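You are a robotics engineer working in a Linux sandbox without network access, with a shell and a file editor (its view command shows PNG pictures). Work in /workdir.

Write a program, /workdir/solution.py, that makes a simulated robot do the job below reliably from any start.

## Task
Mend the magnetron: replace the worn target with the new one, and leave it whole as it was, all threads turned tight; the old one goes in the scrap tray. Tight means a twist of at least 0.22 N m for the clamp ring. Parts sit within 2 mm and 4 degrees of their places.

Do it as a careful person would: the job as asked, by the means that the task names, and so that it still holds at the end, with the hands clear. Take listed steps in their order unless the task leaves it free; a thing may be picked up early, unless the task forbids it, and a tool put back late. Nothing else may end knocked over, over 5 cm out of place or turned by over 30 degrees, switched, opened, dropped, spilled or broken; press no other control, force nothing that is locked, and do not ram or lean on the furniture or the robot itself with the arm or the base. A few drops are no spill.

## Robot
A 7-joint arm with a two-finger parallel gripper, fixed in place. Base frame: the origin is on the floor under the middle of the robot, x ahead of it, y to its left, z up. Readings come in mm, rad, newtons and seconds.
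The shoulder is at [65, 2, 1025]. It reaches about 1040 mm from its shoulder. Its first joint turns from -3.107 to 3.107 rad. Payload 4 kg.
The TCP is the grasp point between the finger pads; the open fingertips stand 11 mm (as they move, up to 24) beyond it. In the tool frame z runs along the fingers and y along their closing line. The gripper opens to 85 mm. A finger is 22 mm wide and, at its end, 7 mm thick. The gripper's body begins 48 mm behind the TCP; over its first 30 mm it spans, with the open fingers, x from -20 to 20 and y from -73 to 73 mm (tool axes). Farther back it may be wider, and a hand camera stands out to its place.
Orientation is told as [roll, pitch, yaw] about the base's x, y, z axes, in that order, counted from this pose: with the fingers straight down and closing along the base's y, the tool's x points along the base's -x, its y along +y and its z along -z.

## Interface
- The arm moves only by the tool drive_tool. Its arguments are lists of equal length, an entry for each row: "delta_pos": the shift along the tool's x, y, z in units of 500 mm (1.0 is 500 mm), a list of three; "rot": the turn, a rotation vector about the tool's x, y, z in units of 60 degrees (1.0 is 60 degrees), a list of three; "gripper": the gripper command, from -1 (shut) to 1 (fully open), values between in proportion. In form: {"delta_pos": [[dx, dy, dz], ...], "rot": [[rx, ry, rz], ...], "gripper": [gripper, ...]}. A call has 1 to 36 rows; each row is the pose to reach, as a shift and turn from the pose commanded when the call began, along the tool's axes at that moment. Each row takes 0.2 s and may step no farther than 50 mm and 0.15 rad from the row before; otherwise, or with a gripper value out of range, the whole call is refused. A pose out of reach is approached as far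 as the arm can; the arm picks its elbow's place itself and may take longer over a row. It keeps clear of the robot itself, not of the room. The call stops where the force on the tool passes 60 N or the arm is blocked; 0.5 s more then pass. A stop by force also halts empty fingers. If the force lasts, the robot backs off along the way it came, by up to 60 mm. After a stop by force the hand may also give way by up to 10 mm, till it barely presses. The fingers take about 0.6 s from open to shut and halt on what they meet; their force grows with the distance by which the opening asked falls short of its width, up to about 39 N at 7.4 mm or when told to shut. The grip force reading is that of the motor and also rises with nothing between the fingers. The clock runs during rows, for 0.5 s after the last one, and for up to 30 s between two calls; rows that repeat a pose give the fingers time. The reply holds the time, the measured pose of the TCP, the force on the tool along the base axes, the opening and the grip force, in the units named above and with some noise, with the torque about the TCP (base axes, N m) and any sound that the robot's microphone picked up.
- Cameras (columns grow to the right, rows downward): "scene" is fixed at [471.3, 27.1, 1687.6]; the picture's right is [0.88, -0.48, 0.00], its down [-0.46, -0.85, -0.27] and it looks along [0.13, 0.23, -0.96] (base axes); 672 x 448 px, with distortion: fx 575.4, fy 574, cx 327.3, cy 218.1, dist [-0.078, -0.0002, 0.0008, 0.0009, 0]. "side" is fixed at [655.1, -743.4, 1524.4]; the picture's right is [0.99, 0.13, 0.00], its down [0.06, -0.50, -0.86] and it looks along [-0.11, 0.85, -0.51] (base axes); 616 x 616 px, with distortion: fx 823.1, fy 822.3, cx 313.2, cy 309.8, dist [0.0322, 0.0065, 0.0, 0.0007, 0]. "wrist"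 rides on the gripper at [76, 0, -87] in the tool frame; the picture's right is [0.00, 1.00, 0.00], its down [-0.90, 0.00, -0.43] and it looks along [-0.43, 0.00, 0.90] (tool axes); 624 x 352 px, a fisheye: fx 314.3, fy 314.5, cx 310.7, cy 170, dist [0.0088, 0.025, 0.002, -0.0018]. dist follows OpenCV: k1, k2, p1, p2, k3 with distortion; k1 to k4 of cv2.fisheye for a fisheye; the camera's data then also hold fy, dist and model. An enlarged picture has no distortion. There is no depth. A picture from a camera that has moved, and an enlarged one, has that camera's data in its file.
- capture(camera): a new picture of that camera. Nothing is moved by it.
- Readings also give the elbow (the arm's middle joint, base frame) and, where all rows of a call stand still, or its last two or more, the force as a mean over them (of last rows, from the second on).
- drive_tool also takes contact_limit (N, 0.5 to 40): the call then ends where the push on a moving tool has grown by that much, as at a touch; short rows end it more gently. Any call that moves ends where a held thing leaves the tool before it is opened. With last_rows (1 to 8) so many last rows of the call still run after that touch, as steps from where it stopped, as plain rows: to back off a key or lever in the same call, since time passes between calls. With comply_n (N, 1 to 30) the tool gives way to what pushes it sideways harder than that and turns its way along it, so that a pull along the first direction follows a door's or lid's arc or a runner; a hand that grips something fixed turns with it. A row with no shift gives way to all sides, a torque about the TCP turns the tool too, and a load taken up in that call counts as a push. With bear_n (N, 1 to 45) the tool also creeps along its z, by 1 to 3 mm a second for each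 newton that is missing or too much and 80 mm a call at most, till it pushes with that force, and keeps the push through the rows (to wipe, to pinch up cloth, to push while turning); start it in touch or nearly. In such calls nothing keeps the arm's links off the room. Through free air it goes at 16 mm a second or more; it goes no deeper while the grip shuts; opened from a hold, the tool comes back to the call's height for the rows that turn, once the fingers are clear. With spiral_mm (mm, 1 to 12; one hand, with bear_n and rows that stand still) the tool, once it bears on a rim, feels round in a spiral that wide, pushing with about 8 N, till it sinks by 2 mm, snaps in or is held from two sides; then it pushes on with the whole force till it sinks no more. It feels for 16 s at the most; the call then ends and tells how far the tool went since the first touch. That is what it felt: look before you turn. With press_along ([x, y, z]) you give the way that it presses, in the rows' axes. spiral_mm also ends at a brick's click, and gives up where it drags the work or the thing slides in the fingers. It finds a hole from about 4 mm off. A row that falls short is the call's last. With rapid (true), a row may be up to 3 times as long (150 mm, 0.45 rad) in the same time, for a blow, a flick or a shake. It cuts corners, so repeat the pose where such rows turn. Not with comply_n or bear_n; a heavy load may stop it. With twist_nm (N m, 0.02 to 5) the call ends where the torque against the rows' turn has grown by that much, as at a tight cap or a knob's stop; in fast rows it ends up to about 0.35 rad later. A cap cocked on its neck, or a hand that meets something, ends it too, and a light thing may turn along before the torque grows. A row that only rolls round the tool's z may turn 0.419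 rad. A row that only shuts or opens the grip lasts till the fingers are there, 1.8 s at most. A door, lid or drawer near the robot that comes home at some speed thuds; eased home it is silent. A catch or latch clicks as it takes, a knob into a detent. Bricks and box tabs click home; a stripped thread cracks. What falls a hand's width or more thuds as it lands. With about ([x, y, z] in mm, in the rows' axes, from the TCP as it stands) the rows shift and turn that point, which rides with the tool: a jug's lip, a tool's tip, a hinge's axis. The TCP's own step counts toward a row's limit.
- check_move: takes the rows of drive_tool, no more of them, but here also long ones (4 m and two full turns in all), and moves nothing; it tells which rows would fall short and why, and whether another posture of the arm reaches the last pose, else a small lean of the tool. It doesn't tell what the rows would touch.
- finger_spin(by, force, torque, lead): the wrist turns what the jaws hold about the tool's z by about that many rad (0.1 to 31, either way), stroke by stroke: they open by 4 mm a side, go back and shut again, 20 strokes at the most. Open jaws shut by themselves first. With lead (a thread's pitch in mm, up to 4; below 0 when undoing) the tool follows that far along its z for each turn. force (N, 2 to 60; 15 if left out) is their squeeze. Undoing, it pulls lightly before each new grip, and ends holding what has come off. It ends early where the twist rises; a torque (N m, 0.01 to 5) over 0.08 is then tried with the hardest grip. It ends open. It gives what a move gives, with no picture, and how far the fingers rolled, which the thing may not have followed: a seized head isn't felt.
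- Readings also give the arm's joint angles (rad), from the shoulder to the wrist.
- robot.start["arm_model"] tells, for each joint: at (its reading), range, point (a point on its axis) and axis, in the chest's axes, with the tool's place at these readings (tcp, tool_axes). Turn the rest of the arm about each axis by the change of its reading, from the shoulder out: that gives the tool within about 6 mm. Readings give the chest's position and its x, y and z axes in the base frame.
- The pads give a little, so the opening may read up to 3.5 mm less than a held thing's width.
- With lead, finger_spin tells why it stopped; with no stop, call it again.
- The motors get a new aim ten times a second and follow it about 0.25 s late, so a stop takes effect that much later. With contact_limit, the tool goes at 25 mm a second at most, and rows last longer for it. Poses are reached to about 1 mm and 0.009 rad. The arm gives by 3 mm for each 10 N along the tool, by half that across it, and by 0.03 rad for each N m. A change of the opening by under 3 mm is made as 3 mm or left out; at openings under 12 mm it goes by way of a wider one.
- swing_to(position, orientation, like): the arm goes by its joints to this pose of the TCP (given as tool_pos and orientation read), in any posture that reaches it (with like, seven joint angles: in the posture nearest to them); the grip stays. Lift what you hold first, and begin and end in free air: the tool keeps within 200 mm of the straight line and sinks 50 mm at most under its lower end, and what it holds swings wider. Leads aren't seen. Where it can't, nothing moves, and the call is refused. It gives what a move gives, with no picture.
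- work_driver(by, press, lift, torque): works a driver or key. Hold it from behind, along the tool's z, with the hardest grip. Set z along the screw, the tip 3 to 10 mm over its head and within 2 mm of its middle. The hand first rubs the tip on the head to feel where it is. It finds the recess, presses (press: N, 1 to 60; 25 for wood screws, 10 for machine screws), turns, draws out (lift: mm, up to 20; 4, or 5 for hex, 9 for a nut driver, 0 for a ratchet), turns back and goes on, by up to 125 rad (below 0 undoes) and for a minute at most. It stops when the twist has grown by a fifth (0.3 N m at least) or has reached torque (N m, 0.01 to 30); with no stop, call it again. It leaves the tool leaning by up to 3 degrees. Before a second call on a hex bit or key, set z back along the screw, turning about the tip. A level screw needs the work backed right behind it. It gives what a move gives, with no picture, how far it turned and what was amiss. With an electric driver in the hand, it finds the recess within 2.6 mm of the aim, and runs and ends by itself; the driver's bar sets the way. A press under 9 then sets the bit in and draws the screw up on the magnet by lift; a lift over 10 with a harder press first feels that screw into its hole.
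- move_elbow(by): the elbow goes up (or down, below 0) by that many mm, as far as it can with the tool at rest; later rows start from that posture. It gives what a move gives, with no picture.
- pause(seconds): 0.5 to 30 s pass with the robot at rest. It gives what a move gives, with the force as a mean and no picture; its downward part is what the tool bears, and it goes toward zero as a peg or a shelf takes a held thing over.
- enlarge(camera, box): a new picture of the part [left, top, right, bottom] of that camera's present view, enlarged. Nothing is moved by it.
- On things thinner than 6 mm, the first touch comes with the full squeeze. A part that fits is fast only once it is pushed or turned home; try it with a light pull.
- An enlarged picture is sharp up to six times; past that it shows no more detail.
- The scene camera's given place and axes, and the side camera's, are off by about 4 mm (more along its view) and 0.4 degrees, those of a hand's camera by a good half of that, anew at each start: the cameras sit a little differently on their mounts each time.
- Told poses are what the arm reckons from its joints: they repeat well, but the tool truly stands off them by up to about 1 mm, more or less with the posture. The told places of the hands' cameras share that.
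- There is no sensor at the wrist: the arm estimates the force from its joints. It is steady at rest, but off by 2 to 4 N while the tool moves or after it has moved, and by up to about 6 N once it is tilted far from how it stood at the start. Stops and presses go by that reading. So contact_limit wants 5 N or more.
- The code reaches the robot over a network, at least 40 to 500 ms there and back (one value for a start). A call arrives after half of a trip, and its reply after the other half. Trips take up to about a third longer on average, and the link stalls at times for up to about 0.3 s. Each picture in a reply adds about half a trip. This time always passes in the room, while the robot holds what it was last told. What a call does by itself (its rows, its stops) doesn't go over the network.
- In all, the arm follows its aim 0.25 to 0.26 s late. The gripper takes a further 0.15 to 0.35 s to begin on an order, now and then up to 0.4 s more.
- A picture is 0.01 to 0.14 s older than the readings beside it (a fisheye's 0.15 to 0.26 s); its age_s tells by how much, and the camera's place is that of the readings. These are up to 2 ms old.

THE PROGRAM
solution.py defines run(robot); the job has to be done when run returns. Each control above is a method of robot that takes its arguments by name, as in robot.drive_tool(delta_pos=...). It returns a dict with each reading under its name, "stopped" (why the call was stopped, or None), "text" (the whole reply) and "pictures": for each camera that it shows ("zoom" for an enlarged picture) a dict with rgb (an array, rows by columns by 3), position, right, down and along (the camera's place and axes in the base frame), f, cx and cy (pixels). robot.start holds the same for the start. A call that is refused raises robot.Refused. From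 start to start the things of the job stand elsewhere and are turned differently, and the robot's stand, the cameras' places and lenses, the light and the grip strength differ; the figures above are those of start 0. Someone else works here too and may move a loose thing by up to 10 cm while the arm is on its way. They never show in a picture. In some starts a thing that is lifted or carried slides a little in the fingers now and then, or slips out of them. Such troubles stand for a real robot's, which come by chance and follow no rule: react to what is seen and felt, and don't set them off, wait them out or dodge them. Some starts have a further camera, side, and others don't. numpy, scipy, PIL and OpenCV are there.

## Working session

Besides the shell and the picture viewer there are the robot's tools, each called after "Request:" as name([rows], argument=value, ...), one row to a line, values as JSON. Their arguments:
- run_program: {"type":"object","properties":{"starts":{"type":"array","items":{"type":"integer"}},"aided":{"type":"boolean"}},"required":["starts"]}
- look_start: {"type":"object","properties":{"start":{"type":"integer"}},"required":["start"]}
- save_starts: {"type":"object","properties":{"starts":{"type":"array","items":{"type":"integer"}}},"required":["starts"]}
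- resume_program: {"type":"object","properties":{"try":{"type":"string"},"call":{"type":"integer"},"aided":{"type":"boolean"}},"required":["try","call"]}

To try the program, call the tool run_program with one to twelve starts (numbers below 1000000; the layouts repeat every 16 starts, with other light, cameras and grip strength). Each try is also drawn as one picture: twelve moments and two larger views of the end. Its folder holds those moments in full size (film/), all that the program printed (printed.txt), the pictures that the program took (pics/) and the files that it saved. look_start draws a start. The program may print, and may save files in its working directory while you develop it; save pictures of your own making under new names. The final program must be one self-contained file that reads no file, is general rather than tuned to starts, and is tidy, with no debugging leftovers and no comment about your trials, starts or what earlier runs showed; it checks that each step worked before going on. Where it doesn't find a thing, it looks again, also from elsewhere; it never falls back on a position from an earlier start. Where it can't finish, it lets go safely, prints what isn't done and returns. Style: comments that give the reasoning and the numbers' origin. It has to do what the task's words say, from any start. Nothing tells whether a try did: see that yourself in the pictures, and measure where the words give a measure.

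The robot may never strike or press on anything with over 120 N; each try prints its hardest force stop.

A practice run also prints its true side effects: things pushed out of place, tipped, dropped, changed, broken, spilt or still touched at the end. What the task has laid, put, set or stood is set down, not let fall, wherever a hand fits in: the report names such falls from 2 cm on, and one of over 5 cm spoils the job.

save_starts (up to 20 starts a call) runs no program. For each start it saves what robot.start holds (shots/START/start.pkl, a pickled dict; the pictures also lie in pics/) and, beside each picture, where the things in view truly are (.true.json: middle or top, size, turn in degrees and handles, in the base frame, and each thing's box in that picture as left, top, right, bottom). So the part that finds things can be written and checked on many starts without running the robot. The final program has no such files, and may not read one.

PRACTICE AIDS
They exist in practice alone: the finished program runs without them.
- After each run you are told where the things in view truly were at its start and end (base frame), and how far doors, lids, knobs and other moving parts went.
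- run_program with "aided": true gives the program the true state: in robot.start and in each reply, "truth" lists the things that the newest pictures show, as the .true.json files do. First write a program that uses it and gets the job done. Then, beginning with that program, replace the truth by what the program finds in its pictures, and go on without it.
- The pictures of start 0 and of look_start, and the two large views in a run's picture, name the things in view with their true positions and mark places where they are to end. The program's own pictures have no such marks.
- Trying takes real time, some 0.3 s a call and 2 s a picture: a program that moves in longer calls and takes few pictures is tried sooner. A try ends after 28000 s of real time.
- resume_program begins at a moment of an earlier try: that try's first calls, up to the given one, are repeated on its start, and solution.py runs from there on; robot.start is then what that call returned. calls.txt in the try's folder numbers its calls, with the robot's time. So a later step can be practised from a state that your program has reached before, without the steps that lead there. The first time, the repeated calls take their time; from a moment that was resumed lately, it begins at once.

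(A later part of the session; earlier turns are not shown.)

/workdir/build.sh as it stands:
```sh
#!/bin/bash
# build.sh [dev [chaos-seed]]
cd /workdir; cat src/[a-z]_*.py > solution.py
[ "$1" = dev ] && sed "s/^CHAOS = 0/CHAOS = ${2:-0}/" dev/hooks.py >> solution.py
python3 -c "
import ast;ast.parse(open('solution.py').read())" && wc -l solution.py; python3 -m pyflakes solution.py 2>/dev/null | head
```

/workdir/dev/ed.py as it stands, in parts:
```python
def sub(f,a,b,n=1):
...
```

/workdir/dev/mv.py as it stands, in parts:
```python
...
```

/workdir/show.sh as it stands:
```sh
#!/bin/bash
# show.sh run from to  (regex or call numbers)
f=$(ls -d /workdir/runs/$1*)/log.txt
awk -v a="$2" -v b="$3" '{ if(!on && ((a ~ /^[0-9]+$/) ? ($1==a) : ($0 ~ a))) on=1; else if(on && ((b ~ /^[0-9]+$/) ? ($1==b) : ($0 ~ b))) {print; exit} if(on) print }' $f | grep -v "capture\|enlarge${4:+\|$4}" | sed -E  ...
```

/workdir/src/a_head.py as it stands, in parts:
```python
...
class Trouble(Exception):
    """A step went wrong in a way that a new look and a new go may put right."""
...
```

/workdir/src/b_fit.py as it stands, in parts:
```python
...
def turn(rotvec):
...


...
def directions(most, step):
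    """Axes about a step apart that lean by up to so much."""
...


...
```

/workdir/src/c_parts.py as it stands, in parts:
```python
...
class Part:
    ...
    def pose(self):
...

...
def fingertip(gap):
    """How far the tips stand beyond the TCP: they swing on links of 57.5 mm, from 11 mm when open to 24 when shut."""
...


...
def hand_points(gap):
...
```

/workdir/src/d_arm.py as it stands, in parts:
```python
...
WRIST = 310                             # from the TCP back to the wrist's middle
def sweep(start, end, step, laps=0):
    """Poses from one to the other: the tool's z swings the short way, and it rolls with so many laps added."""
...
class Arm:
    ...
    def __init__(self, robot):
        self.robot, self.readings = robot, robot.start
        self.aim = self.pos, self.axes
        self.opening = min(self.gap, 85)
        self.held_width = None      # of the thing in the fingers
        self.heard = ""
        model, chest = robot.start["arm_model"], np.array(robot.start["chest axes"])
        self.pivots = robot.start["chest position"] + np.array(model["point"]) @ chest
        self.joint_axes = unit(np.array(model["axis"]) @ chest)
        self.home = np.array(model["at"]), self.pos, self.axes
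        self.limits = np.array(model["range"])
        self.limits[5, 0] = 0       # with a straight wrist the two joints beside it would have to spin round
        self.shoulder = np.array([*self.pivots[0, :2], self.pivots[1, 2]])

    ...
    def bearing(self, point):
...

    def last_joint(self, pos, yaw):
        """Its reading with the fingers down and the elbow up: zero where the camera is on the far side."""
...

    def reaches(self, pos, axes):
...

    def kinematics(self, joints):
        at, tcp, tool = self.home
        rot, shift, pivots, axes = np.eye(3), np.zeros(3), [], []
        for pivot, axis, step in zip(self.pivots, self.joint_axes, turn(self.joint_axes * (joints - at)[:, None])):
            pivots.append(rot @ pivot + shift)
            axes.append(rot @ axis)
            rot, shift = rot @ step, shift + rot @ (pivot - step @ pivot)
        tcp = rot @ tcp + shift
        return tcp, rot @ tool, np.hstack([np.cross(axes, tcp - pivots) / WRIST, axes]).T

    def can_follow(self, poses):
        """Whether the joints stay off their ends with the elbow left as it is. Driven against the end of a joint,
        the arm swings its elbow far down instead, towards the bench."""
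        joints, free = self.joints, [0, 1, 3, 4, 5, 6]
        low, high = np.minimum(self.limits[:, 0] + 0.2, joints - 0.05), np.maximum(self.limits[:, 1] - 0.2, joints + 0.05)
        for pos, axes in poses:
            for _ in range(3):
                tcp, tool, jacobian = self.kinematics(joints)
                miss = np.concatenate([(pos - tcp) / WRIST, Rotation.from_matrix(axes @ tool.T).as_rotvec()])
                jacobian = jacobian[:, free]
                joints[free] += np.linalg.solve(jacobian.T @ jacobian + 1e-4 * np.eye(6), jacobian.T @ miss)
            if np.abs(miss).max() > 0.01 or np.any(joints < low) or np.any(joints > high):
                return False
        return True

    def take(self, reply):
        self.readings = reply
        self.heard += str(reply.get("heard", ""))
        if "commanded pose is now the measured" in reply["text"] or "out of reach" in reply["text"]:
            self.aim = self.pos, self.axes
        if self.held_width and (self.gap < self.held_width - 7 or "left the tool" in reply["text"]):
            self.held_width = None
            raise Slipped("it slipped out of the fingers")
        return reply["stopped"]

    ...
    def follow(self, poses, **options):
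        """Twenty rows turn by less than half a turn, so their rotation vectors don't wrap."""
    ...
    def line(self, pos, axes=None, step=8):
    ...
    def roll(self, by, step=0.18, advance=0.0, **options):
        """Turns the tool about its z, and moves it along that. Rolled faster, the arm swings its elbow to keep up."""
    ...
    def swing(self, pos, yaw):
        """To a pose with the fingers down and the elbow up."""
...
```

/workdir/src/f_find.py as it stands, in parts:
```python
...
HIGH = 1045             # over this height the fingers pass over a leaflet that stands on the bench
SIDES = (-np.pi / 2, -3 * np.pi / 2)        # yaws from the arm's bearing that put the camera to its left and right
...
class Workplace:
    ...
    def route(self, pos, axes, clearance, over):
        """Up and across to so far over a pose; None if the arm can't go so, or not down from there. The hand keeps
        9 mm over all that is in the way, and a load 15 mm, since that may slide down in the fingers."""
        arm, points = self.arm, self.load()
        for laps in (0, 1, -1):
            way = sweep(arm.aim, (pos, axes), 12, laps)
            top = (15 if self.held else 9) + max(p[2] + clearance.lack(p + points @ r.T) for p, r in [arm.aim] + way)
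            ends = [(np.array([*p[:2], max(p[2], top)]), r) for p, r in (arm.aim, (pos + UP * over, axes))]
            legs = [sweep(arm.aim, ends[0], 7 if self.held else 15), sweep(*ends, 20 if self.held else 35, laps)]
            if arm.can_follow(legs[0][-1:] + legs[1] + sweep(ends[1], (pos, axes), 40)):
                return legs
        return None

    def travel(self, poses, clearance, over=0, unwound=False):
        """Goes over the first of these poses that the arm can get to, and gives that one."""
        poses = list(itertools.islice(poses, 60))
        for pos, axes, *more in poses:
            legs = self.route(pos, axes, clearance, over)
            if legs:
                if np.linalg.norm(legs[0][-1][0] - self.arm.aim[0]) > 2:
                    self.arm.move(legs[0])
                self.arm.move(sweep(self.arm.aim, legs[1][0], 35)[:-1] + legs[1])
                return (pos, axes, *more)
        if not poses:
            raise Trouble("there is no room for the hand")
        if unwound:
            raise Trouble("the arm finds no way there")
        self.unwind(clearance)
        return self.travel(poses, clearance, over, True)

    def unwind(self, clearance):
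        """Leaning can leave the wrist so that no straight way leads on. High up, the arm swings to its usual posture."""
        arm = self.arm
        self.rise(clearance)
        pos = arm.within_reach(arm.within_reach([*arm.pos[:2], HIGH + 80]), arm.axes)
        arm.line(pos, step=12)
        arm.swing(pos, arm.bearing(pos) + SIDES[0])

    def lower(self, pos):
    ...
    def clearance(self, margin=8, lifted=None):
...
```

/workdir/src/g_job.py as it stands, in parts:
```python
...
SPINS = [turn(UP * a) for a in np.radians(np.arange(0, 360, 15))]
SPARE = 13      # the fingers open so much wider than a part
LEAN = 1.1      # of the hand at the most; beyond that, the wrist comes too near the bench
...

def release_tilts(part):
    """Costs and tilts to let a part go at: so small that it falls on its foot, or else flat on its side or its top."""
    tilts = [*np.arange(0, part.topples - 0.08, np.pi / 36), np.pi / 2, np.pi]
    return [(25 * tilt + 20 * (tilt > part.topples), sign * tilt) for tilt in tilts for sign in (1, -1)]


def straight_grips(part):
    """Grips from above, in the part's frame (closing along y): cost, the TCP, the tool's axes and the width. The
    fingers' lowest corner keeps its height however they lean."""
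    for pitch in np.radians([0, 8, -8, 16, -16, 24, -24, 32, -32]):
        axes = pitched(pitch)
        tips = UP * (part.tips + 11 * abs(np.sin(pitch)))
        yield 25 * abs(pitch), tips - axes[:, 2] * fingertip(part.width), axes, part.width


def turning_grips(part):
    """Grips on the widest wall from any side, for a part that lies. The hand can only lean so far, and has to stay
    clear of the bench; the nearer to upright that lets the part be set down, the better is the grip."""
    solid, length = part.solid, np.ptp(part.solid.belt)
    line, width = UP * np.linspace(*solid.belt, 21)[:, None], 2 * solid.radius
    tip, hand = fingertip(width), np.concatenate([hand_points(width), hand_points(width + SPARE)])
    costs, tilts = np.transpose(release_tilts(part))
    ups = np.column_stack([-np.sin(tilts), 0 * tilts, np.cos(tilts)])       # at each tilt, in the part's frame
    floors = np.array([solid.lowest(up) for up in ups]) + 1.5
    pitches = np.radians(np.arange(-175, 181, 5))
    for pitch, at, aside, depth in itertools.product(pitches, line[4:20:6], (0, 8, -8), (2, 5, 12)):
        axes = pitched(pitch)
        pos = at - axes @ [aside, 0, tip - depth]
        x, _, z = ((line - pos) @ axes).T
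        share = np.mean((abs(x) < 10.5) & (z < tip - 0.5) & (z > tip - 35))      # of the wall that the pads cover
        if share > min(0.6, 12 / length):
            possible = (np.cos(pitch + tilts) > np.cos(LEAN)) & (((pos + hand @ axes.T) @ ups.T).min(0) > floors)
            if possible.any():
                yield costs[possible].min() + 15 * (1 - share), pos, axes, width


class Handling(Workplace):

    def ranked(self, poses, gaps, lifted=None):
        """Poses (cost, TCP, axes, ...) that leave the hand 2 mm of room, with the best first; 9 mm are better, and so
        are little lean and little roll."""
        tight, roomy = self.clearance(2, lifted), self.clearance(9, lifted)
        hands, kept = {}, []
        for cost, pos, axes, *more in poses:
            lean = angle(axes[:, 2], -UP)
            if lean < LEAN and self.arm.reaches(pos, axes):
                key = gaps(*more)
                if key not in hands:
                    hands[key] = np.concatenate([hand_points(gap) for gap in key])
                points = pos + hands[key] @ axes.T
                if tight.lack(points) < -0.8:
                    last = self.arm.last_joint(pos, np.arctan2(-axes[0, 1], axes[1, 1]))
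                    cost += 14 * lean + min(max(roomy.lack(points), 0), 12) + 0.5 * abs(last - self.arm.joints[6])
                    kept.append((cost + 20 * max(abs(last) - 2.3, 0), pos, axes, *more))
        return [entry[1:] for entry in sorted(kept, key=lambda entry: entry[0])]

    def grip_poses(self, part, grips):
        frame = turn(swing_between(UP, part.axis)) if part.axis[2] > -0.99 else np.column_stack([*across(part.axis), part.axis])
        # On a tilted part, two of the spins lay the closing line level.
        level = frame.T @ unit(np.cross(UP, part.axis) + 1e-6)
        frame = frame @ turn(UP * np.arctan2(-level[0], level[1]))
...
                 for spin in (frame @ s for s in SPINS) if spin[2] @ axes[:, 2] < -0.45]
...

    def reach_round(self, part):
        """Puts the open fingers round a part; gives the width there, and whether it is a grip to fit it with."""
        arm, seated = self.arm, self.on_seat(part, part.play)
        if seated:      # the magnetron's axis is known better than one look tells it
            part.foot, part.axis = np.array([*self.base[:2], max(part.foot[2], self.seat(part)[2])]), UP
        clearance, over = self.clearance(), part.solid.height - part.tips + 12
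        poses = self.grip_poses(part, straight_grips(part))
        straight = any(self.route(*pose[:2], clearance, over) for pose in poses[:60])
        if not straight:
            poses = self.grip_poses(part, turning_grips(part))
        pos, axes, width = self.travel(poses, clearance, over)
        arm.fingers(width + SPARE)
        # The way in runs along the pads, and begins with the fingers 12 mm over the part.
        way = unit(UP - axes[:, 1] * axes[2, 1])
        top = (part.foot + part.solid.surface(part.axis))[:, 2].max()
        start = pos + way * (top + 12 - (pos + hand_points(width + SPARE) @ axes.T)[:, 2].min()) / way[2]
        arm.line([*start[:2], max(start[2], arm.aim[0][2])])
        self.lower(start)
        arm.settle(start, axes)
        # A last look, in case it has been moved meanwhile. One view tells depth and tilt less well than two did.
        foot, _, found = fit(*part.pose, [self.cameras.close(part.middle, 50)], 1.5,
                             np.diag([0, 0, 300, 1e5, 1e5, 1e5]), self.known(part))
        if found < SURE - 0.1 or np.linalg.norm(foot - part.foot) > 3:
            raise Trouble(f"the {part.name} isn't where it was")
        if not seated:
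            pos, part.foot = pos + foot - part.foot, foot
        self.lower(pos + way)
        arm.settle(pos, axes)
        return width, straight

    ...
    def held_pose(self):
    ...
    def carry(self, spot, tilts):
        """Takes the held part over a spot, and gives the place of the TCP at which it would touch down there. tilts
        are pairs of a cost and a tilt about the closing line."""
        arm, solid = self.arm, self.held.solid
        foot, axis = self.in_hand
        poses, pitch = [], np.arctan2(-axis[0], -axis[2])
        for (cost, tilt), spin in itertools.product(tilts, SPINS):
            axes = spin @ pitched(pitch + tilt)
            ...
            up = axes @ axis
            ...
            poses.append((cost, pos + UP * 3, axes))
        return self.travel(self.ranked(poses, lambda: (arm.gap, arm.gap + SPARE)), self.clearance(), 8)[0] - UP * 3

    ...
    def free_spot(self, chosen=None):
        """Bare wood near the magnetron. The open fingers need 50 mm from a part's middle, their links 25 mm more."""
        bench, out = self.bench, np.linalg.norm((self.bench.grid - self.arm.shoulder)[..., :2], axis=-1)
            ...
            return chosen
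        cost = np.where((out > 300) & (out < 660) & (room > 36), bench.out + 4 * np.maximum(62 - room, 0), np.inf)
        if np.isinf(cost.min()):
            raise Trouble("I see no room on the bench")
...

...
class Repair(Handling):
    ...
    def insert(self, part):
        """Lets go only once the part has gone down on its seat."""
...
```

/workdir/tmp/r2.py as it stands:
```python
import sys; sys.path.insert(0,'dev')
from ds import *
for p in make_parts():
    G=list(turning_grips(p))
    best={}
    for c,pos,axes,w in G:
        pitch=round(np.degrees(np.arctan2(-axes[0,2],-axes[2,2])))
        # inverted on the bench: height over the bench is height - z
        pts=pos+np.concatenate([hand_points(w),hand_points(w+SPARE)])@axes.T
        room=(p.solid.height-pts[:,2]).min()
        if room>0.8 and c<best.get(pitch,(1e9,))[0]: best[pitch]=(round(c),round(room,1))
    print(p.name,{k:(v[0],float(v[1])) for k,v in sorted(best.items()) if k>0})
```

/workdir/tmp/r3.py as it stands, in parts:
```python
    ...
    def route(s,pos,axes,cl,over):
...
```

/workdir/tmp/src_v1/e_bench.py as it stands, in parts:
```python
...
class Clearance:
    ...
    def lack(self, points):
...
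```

```bash
cd /workdir && cat > tmp/ed6.py <<'EOF'
import sys; sys.path.insert(0,'dev')
from ed import sub
s=open('src/d_arm.py').read()
a=s.index('    def kinematics(self, joints):'); b=s.index('    def take(self, reply):')
s=s[:a]+'''    def kinematics(self, joints):
        """The TCP, the tool's axes, the Jacobian and the elbow."""
        at, tcp, tool = self.home
        rot, shift, pivots, axes = np.eye(3), np.zeros(3), [], []
        for pivot, axis, step in zip(self.pivots, self.joint_axes, turn(self.joint_axes * (joints - at)[:, None])):
            pivots.append(rot @ pivot + shift)
            axes.append(rot @ axis)
            rot, shift = rot @ step, shift + rot @ (pivot - step @ pivot)
        tcp = rot @ tcp + shift
        return tcp, rot @ tool, np.hstack([np.cross(axes, tcp - pivots) / WRIST, axes]).T, pivots[3]

    def can_follow(self, poses, clearance):
        """Whether the joints stay off their ends and the forearm clear of things. The arm moves its joints as little
        as it can; driven against the end of one, it would swing its elbow far down, towards the bench."""
        joints = self.joints
        low, high = np.minimum(self.limits[:, 0] + 0.2, joints - 0.05), np.maximum(self.limits[:, 1] - 0.2, joints + 0.05)
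        girth = 55 * np.array(directions(np.pi, 0.8))
        lowest = min(self.readings["elbow"][2] - 20, self.shoulder[2] + 80)
        for pos, axes in poses:
            for _ in range(3):
                tcp, tool, jacobian, elbow = self.kinematics(joints)
                miss = np.concatenate([(pos - tcp) / WRIST, Rotation.from_matrix(axes @ tool.T).as_rotvec()])
                joints += jacobian.T @ np.linalg.solve(jacobian @ jacobian.T + 1e-4 * np.eye(6), miss)
            forearm = np.linspace(pos - WRIST * axes[:, 2], elbow, 6)[1:, None] + girth
            if np.abs(miss).max() > 0.01 or np.any(joints < low) or np.any(joints > high) or elbow[2] < lowest \\
                    or clearance.lack(forearm) > 0:
                return False
        return True

'''+s[b:]
s=s.replace('''        self.limits[5, 0] = 0       # with a straight wrist the two joints beside it would have to spin round
''','')
open('src/d_arm.py','w').write(s)
sub('f','sweep(ends[1], (pos, axes), 40)):','sweep(ends[1], (pos, axes), 40), clearance):')
sub('f','''        arm.line(pos, step=12)
        arm.swing(pos, arm.bearing(pos) + SIDES[0])
''','''        arm.follow(sweep(arm.aim, (pos, arm.aim[1]), 12))
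        if arm.pos[2] < HIGH:
            raise Trouble("the arm doesn't get up high enough to swing")
        arm.swing(pos, arm.bearing(pos) + SIDES[0])
''')
sub('g','''itertools.product(pitches, line[4:20:6], (0, 8, -8), (2, 5, 12)):''','''itertools.product(pitches, line[4:17:3], (0, 7, -7, 9.5, -9.5), (1.5, 5, 12)):''')
sub('g','''            possible = (np.cos(pitch + tilts) > np.cos(LEAN)) & (((pos + hand @ axes.T) @ ups.T).min(0) > floors)
            if possible.any():
                yield costs[possible].min() + 15 * (1 - share), pos, axes, width
''','''            leans = np.arccos(np.cos(pitch + tilts))
            possible = (leans < LEAN) & (((pos + hand @ axes.T) @ ups.T).min(0) > floors)
            if possible.any():
                yield (costs + lean_cost(leans))[possible].min() + 15 * (1 - share), pos, axes, width
''')
sub('g','''def release_tilts(part):''','''def lean_cost(lean):
    """It grows with the square, so that a turn is shared between taking a part and setting it down."""
    return 16 * lean**2


def release_tilts(part):''')
sub('g','''    return [(25 * tilt + 20 * (tilt > part.topples), sign * tilt) for''','''    return [(25 * tilt + 30 * (tilt > part.topples), sign * tilt) for''')
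s=open('src/g_job.py').read()
a=s.index('    def ranked(self'); b=s.index('    def grip_poses(')
s=s[:a]+'''    def ranked(self, poses, width, lifted=None):
        """Of poses (cost, TCP, axes) with the fingers on something that wide, the best one for each way of holding
        the hand, in order. The hand needs 2 mm of room; 9 mm are better, and so are little lean and little roll."""
        arm, tight, roomy = self.arm, self.clearance(2, lifted), self.clearance(9, lifted)
        hand, kept = np.concatenate([hand_points(width), hand_points(width + SPARE)]), {}
        for cost, pos, axes in sorted(poses, key=lambda pose: pose[0]):
            lean, last = np.arccos(min(-axes[2, 2], 1)), arm.last_joint(pos, np.arctan2(-axes[0, 1], axes[1, 1]))
            cost += lean_cost(lean) + 0.5 * abs(last - arm.joints[6]) + 20 * max(abs(last) - 2.3, 0)
            key = tuple(np.round(axes.ravel(), 1))
            best = kept.get(key, [np.inf])[0]
            if cost < best and lean < LEAN and arm.reaches(pos, axes):
                points = pos + hand @ axes.T
                if tight.lack(points) < -0.8:
                    cost += np.clip(roomy.lack(points), 0, 12)
                    if cost < best:
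                        kept[key] = cost, pos, axes
        return [entry[1:] for entry in sorted(kept.values(), key=lambda entry: entry[0])]

'''+s[b:]
open('src/g_job.py','w').write(s)
sub('g','''in the part's frame (closing along y): cost, the TCP, the tool's axes and the width. The
    fingers' lowest corner keeps its height however they lean."""''','''in the part's frame (closing along y): cost, the TCP and the tool's axes. The fingers'
    lowest corner keeps its height however they lean."""''')
sub('g','fingertip(part.width), axes, part.width','fingertip(part.width), axes')
sub('g','15 * (1 - share), pos, axes, width','15 * (1 - share), pos, axes')
sub('g','def grip_poses(self, part, grips):','def grip_poses(self, part, grips, width):')
sub('g','''        poses = [(cost, part.foot + spin @ pos, spin @ axes, width) for cost, pos, axes, width in grips
                 for spin in (frame @ s for s in SPINS) if spin[2] @ axes[:, 2] < -0.45]
        return self.ranked(poses, lambda width: (width, width + SPARE), part)''','''        spins = [frame @ spin for spin in SPINS]
        poses = [(cost, part.foot + spin @ pos, spin @ axes) for cost, pos, axes in grips
                 for spin in spins if -spin[2] @ axes[:, 2] > np.cos(LEAN)]
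        return self.ranked(poses, width, part)''')
sub('g','''        poses = self.grip_poses(part, straight_grips(part))
''','''        width = part.width
        poses = self.grip_poses(part, straight_grips(part), width)
''')
sub('g','self.route(*pose[:2], clearance, over) for pose in poses[:60]','self.route(*pose, clearance, over) for pose in poses[:60]')
sub('g','''            poses = self.grip_poses(part, turning_grips(part))
        pos, axes, width = self.travel''','''            width = 2 * part.solid.radius
            poses = self.grip_poses(part, turning_grips(part), width)
        pos, axes = self.travel''')
sub('g','self.ranked(poses, lambda: (arm.gap, arm.gap + SPARE))','self.ranked(poses, arm.gap)')
sub('f','''        for pos, axes, *more in poses:
            legs = self.route(pos, axes, clearance, over)''','''        for pos, axes in poses:
            legs = self.route(pos, axes, clearance, over)''')
sub('f','return (pos, axes, *more)','return pos, axes')
sub('g','''        """Bare wood near the magnetron. The open fingers need 50 mm from a part's middle, their links 25 mm more."""''',
'''        """Bare wood near the magnetron. The open fingers need 50 mm from a part's middle, and their links more; a
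        part that isn't upright needs room for a leaning hand."""''')
sub('g','''        cost = np.where((out > 300) & (out < 660) & (room > 36), bench.out + 4 * np.maximum(62 - room, 0), np.inf)
''','''        need, farthest = (62, 660) if self.held_pose()[1][2] > 0.8 else (85, 580)
        cost = bench.out + 4 * np.maximum(need - room, 0) + 2 * np.maximum(out - farthest + 40, 0)
        cost[(out < 300) | (out > 680) | (room < 36)] = np.inf
''')
EOF
python3 tmp/ed6.py && ./build.sh dev 3 && sed -i 's/for c,pos,axes,w in G:/w=2*p.solid.radius\n    for c,pos,axes in G:/' tmp/r2.py && time python3 tmp/r2.py
```

```text
1744 solution.py
dust cover {125: (46, 1.0), 130: (47, 3.8), 135: (50, 7.1), 140: (81, 7.5), 145: (84, 8.0), 150: (87, 11.5), 155: (112, 5.1), 160: (110, 9.9), 165: (110, 6.5), 170: (109, 11.6), 175: (109, 2.9), 180: (109, 4.6)}
shield {115: (84, 3.0), 120: (82, 2.0), 125: (84, 2.0), 130: (85, 2.9), 135: (86, 19.5), 140: (88, 6.3), 145: (89, 13.0), 150: (91, 9.1), 155: (117, 9.1), 160: (116, 12.5), 165: (115, 13.1), 170: (115, 5.9), 175: (114, 14.7), 180: (114, 15.6)}
clamp ring {130: (81, 2.4), 135: (81, 2.0), 140: (84, 2.5), 145: (86, 1.7), 150: (89, 2.6), 155: (114, 1.8), 160: (113, 2.0), 165: (112, 2.2), 170: (111, 2.3), 175: (111, 2.8), 180: (111, 2.9)}
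worn target {135: (84, 1.9), 140: (86, 1.9), 145: (120, 1.9), 150: (119, 2.0), 155: (117, 2.0), 160: (116, 2.1), 165: (115, 1.5), 170: (115, 2.3), 175: (114, 1.5), 180: (114, 2.5)}
new target {135: (84, 1.9), 140: (86, 1.9), 145: (120, 1.9), 150: (119, 2.0), 155: (117, 2.0), 160: (116, 2.1), 165: (115, 1.5), 170: (115, 2.3), 175: (114, 1.5), 180: (114, 2.5)}
real	0m16.940s
user	0m17.103s
sys	0m0.040s
```

Request:
run_program(starts=[14,3], aided=true)

```text
start 14: the program ran to its end; ended at 2369 s after 1194 calls; force stops 0; side effects: none; picture: runs/025_start14/film.png
truly, at the start (base frame, mm): new target middle [397.0, 400.0, 747.0], turned -172.0 degrees; shield middle [452.0, 340.0, 808.0], turned -45.0 degrees; dust cover middle [452.0, 340.0, 842.0], turned -45.0 degrees; scrap tray top [500.0, 477.0, 744.0], turned 41.0 degrees; white specimen carton inner wall middle [153.0, 561.0, 741.0], turned to 0.0 degrees (shut 90.0, open 0.0); white specimen carton wall top middle [134.0, 580.0, 741.0], turned to 0.0 degrees (shut 90.0, open 0.0); white specimen carton left front ear middle [41.0, 524.0, 741.0], turned to -0.0 degrees (shut 90.0, open 0.0); white specimen carton front wall middle [115.0, 599.0, 741.0], turned to -0.0 degrees (shut 90.0, open 0.0); scrap tray middle [500.0, 477.0, 750.0], turned 41.0 degrees; white specimen carton right front ear middle [190.0, 673.0, 741.0], turned to -0.0 degrees (shut 90.0, open 0.0); white specimen carton left side middle [-35.0, 599.0, 741.0], turned to -0.0 degrees (shut 90.0, open 0.0); white specimen carton middle [40.0, 674.0, 741.0], turned 45.0 degrees
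truly, at the end (base frame, mm): new target middle [453.0, 339.0, 817.0], turned -145.0 degrees; shield middle [452.0, 340.0, 808.0], turned 96.0 degrees; dust cover middle [452.0, 340.0, 842.0], turned 36.0 degrees; worn target middle [500.0, 479.0, 751.0], turned -47.0 degrees; scrap tray top [500.0, 478.0, 744.0], turned 41.0 degrees; white specimen carton left front ear middle [41.0, 524.0, 741.0], turned to -0.0 degrees (shut 90.0, open 0.0); white specimen carton inner wall middle [153.0, 561.0, 741.0], turned to 0.0 degrees (shut 90.0, open 0.0)
truly, parts that move: white specimen carton inner wall turns from 90 (shut) to 0 (open) degrees: 0 at the start, 0 to 0 on the way, 0 at the end; white specimen carton wall top turns from 90 (shut) to 0 (open) degrees: 0 at the start, 0 to 0 on the way, 0 at the end; white specimen carton left front ear turns from 90 (shut) to 0 (open) degrees: -0 at the start, -0 to -0 on the way, -0 at the end; white specimen carton front wall turns from 90 (shut) to 0 (open) degrees: -0 at the start, -0 to -0 on the way, -0 at the end; white specimen carton right front ear turns from 90 (shut) to 0 (open) degrees: -0 at the start, -0 to -0 on the way, -0 at the end; white specimen carton left side turns from 90 (shut) to 0 (open) degrees: -0 at the start, -0 to -0 on the way, -0 at the end; white specimen carton right side turns from 90 (shut) to 0 (open) degrees: -0 at the start, -0 to -0 on the way, -0 at the end
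done: find the magnetron
done: find the new target
take the dust cover off: dropped
done: take the dust cover off
take the shield off: dropped
done: take the shield off
unscrew the clamp ring: dropped
done: unscrew the clamp ring
done: put the worn target in the scrap tray
fit the new target: it slipped out of the fingers
fit the new target: it slipped out of the fingers
fit the new target: it slipped out of the fingers
fit the new target: dropped
done: fit the new target
screw the clamp ring tight: dropped
screw the clamp ring tight: it slipped out of the fingers
screw the clamp ring tight: dropped
the ring holds 0.49 N m after 3.0 turns
done: screw the clamp ring tight
done: press the shield on
done: press the dust cover on
done: see that the worn target is still in the tray

start 3: the program ran to its end; ended at 2653 s after 1174 calls; force stops 0; side effects: head shield on the floor; picture: runs/025_start3/film.png
truly, at the start (base frame, mm): new target middle [299.0, 630.0, 747.0], turned -99.0 degrees; shield middle [417.0, 446.0, 808.0], turned -45.0 degrees; dust cover middle [417.0, 446.0, 842.0], turned -45.0 degrees; scrap tray top [587.0, 375.0, 744.0], turned -45.0 degrees; scrap tray middle [587.0, 375.0, 750.0], turned -45.0 degrees
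truly, at the end (base frame, mm): new target middle [417.0, 446.0, 817.0], turned -108.0 degrees; clamp ring middle [417.0, 446.0, 815.0], turned -141.0 degrees; shield middle [-1570.0, 1129.0, 29.0], turned -19.0 degrees; dust cover middle [339.0, 352.0, 752.0], turned -30.0 degrees; worn target middle [587.0, 376.0, 751.0], turned 163.0 degrees; scrap tray top [587.0, 375.0, 744.0], turned -45.0 degrees
truly, parts that move: white specimen carton inner wall turns from 90 (shut) to 0 (open) degrees: 0 at the start, 0 to 0 on the way, 0 at the end; white specimen carton wall top turns from 90 (shut) to 0 (open) degrees: 0 at the start, 0 to 0 on the way, 0 at the end; white specimen carton right front ear turns from 90 (shut) to 0 (open) degrees: -0 at the start, -0 to -0 on the way, -0 at the end; white specimen carton front wall turns from 90 (shut) to 0 (open) degrees: -0 at the start, -0 to -0 on the way, -0 at the end; white specimen carton left front ear turns from 90 (shut) to 0 (open) degrees: -0 at the start, -0 to -0 on the way, -0 at the end; white specimen carton right side turns from 90 (shut) to 0 (open) degrees: -0 at the start, -0 to -0 on the way, -0 at the end; white specimen carton left side turns from 90 (shut) to 0 (open) degrees: -0 at the start, -0 to -0 on the way, -0 at the end
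fit the new target
screw the clamp ring tight: dropped
screw the clamp ring tight: there is no room for the hand
screw the clamp ring tight: there is no room for the hand
the ring holds 0.55 N m after 3.1 turns
done: screw the clamp ring tight
press the shield on: dropped
press the shield on: I can't find the shield
press the shield on: I can't find the shield
press the shield on: I can't find the shield
press the shield on: I can't find the shield
press the shield on: I can't find the shield
press the shield on: I can't find the shield
press the shield on: I can't find the shield
press the shield on: I can't find the shield
press the shield on: I can't find the shield
press the shield on: I can't find the shield
press the shield on: I can't find the shield
I can't press the shield on. Not done: press the shield on; press the dust cover on; see that the worn target is still in the tray
```

```bash
cd /workdir && python3 dev/dr.py 025; python3 dev/mv.py 025
```

```text
== 025_start14
75 dust cover :.. (180/180) G50t. (0/0) (0/0) G0 (0/0) DONE
185 shield :... S. (180/180) G35t (90/90) G58 (0/0) DONE
336 clamp ring :. (0/0) (0/0) G0 (0/0) DONE
450 SLIP fit the new target: :.. (180/180) (180/180) G0t (177/180) G52t
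511 SLIP fit the new target: :.. (176/180) (176/180) G41t (90/90) G36t
586 SLIP fit the new target: :.. (180/180) (180/180) G55t. (0/0) (0/0) G0
663 new target :... S. (180/0 ERR) G45t (90/90) G35t (0/0) G0 (0/0) DONE
815 clamp ring : (0/0) G0
839 SLIP screw the clamp ring:. (0/0) G1
871 clamp ring :... S. (180/180) G45t (90/90) G40t (0/0) G0 [>>> CHAOS offset clamp ring @979] (0/0) [>>> the ring holds 0.49 N m  @1047] (0/0) DONE
== 025_start3
180 clamp ring :. (0/0) (0/0) G0 (0/0) DONE
254 SLIP put the worn target :.. (180/179) G40t (180/180) DONE
319 >>> CHAOS offset new target
     323 first touch: [0.7, 2.4, -6.0] stopped in row 10: it sank and bears again, or is held from
355 clamp ring :... S (0/0) G0 [there is no room for the han @395]
     436 first touch: [-0.8, 2.4, -6.3] stopped in row 10: it sank and bears again, or is held from
399 clamp ring :. (0/0) (0/0) G0 [>>> CHAOS offset clamp ring @431] [there is no room for the han @437] (0/0) G0 (0/0) [>>> the ring holds 0.55 N m  @538] (0/0) DONE
574 shield :... S............ [I can't find the shield @635] S............ [I can't find the shield @687] S............ [I can't find the shield @740] S............ [I can't find the shield @792] S............ [I can't find the shield @846] S............ [I ca
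025_start14 []
025_start3 []
```

```bash
cd /workdir && for n in 450 511 586 839; do W=170 ./show.sh 025_start14 $((n-6)) $n "fit \|settle" | sed -E 's/ F \[.*\] Tz [-0-9.]+//' | cut -c1-140; done; echo; W=170 ./show.sh 025_start3 390 398 "fit \|settle" | cut -c1-150;  W=170 ./show.sh 025_start3 430 440 "fit " | cut -c1-150; W=170 ./show.sh 025_start3 569 575 "fit " | cut -c1-150
```

```text
  ## GRIP new target (38, True) lean 0
447 take_hold>grip>fingers 1 [396.8, 399.7, 771.3] [-0.97] g 38.1 j1.0 e1298
448 pick>pull_out>strain 5 [396.0, 399.3, 785.3] [-0.97] g 38.1 j1.0 e1306
  ## HAND new target 0.1s [ 0.44 -0.55 32.34] [ 0.  0. -1.] err [-0.63 -0.66 -1.04] tilt 0.4 true 0
450 insert>carry>travel 13 [396.1, 400.0, 863.4] [-0.97] g 0.0 j1.0 e1340 stopped in row 13: the held thing left the tool
505 reach_round>lower>feel 7 10 [459.9, 150.5, 765.1] [-0.05, -0.91, 1.22] g 51.2 j-0.5 e1070
  ## GRIP new target (np.float64(38.0), False) lean 52
507 take_hold>grip>fingers 1 [459.7, 150.7, 764.0] [-0.04, -0.91, 1.21] g 37.8 j-0.5 e1069
508 pick>pull_out>strain 5 [459.5, 150.4, 778.3] [-0.05, -0.91, 1.22] g 37.8 j-0.5 e1089
  ## HAND new target 0.1s [ 1.03 -0.65 15.47] [0.79 0.02 0.61] err [-0.16 -0.28  0.01] tilt 179.7 true 180
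510 set_down>carry>travel 3 [459.8, 150.5, 791.0] [-0.04, -0.91, 1.22] g 37.8 j-0.5 e1108
511 set_down>carry>travel 20 [459.2, 148.0, 791.0] [-0.79, -0.18, 2.53] g 26.9 j0.1 e1204 stopped in row 10: the held thing left the tool
580 set_down>carry>travel 16 [357.1, 420.3, 843.2] [-0.01, 0.77, -1.84] g 37.1 j0.6 e1337
  ## HAND new target 0.1s [-12.93  -0.07  26.79] [ 0.81 -0.01 -0.59] err [-0.53 -0.4  -0.14] tilt 9.9 true 10
583 pick>set_down>line 6 [357.6, 420.2, 789.6] [-0.01, 0.77, -1.84] g 37.1 j0.6 e1290
585 set_down>carry>travel 10 [357.2, 419.7, 848.1] [-0.01, 0.77, -1.84] g 37.1 j0.6 e1341
586 set_down>carry>travel 14 [453.8, 185.0, 848.8] [-0.01, 0.76, -1.83] g 26.9 j0.8 e1257 stopped in row 14: the held thing left the tool
836 reach_round>lower>feel 6 10 [310.1, 338.2, 766.5] [2.83] g 60.8 j-1.0 e1347
  ## GRIP clamp ring (48, True) lean 0
838 take_hold>grip>fingers 1 [310.1, 338.5, 765.6] [2.83] g 48.3 j-1.0 e1346
839 pick>pull_out>strain 5 [311.1, 339.8, 786.8] [2.82] g 0.0 j-1.0 e1357 stopped in row 5: the held thing left the tool

391 reach_round>lower>feel 6 10 [399.8, 284.3, 765.6] [-1.0] F [-0.2, -0.6, 0.0] Tz -0.01 g 61.0 j1.2 e1338
  ## GRIP clamp ring (48, True) lean 0
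393 take_hold>grip>fingers 1 [400.2, 284.5, 765.2] [-1.0] F [-0.4, -0.6, -0.1] Tz -0.04 g 46.6 j1.2 e1338
394 pick>pull_out>strain 5 [400.4, 284.6, 778.8] [-1.0] F [0.1, -1.2, -1.7] Tz -0.11 g 46.6 j1.2 e1346
  ## HAND clamp ring 0.1s [ 0.45  0.86 24.1 ] [-0. -0. -1.] err [-0.15  1.37  1.1 ] tilt 0.1 true 0
>>> screw the clamp ring tight: there is no room for the hand
396 set_down>carry>travel 9 [400.2, 284.4, 830.6] [-1.0] F [-0.2, 0.5, -2.0] Tz -0.1 g 46.6 j1.3 e1371
397 set_down>carry>travel 2 [431.9, 304.1, 829.2] [-1.12] F [-0.4, -0.2, -2.1] Tz -0.05 g 46.6 j1.2 e1356
398 set_down>carry>travel 3 [478.9, 333.7, 830.1] [-1.31] F [-0.8, -0.2, -0.4] Tz -0.02 g 61.0 j1.1 e1330
430 insert>carry>travel 8 [417.9, 445.8, 863.4] [-0.53] F [-0.6, -0.9, -1.9] Tz -0.11 g 48.1 j1.5 e1315
  ## HAND clamp ring 0.1s [-0.14  0.82 24.36] [ 0.02 -0.   -1.  ] err [0.15 1.48 0.44] tilt 1.1 true 0
>>> CHAOS offset clamp ring
432 insert>settle>line 2 [414.9, 445.2, 864.4] [-0.0, 0.02, -0.53] F [0.1, -0.3, -1.8] Tz -0.04 g 48.1 j1.5 e1316
433 insert>settle>line 2 [414.7, 444.9, 863.7] [-0.0, 0.02, -0.53] F [-0.3, -0.4, -1.8] Tz -0.02 g 48.1 j1.5 e1316
434 refit>insert>feel 16 7 [415.1, 444.9, 841.1] [0.0, 0.02, -0.53] F [-0.1, -0.6, 0.9] Tz 0.04 g 48.1 j1.5 e1308 stopped in row 11: TOUCH
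435 refit>insert>feel 12 7 [415.1, 444.8, 841.1] [0.0, 0.02, -0.52] F [0.0, -0.4, 1.1] Tz 0.08 g 48.1 j1.5 e1308 stopped in row 4: TOUCH
436 refit>insert>bear 10 8 3 [414.2, 447.2, 834.8] [0.0, 0.02, -0.52] F [0.2, -0.6, 0.6] Tz -0.01 g 46.6 j1.5 e1304 the tool went since the first touc
437 insert>pull_out>strain 5 [414.4, 447.3, 848.8] [0.0, 0.02, -0.52] F [-0.8, -0.4, -1.6] Tz -0.18 g 46.6 j1.5 e1310
>>> screw the clamp ring tight: there is no room for the hand
438 set_down>carry>travel 4 [414.0, 447.1, 863.8] [0.0, 0.02, -0.52] F [-0.9, 0.1, -0.3] Tz -0.15 g 46.6 j1.5 e1315
439 set_down>carry>travel 8 [476.3, 334.2, 864.2] [-0.0, 0.02, -1.05] F [-0.6, -1.1, -2.8] Tz -0.05 g 46.6 j1.3 e1342
569 take_hold>grip>fingers 1 [323.1, 527.1, 786.4] [2.86] F [-0.9, 0.6, 0.0] Tz -0.02 g 55.9 j-1.2 e1276
570 pick>pull_out>strain 5 [322.5, 526.9, 800.6] [2.86] F [-0.5, -0.7, -3.7] Tz -0.09 g 55.9 j-1.2 e1282
  ## HAND shield 0.1s [ 0.01 -0.52 46.21] [ 0.  0. -1.] err [-0.29  0.27 -0.11] tilt 0.3 true 0
572 insert>carry>travel 6 [322.3, 526.9, 841.2] [2.86] F [0.1, -0.8, -2.9] Tz -0.02 g 55.9 j-1.2 e1299
573 insert>carry>travel 4 [322.6, 527.1, 868.7] [2.86] F [0.4, -1.5, -1.6] Tz -0.06 g 70.3 j-1.2 e1309
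574 carry>travel>fingers 1 [322.9, 527.1, 868.1] [2.86] F [0.4, -1.2, -1.1] Tz -0.03 g 0.0 j-1.2 e1309
>>> CHAOS drop shield [322.9 527.1 868.1]
>>> press the shield on: dropped
575 recover>fingers 1 [322.9, 527.1, 868.1] [2.86] F [0.3, -1.1, -1.4] Tz -0.03 g 70.3 j-1.2 e1309 heard: thud, thud
```

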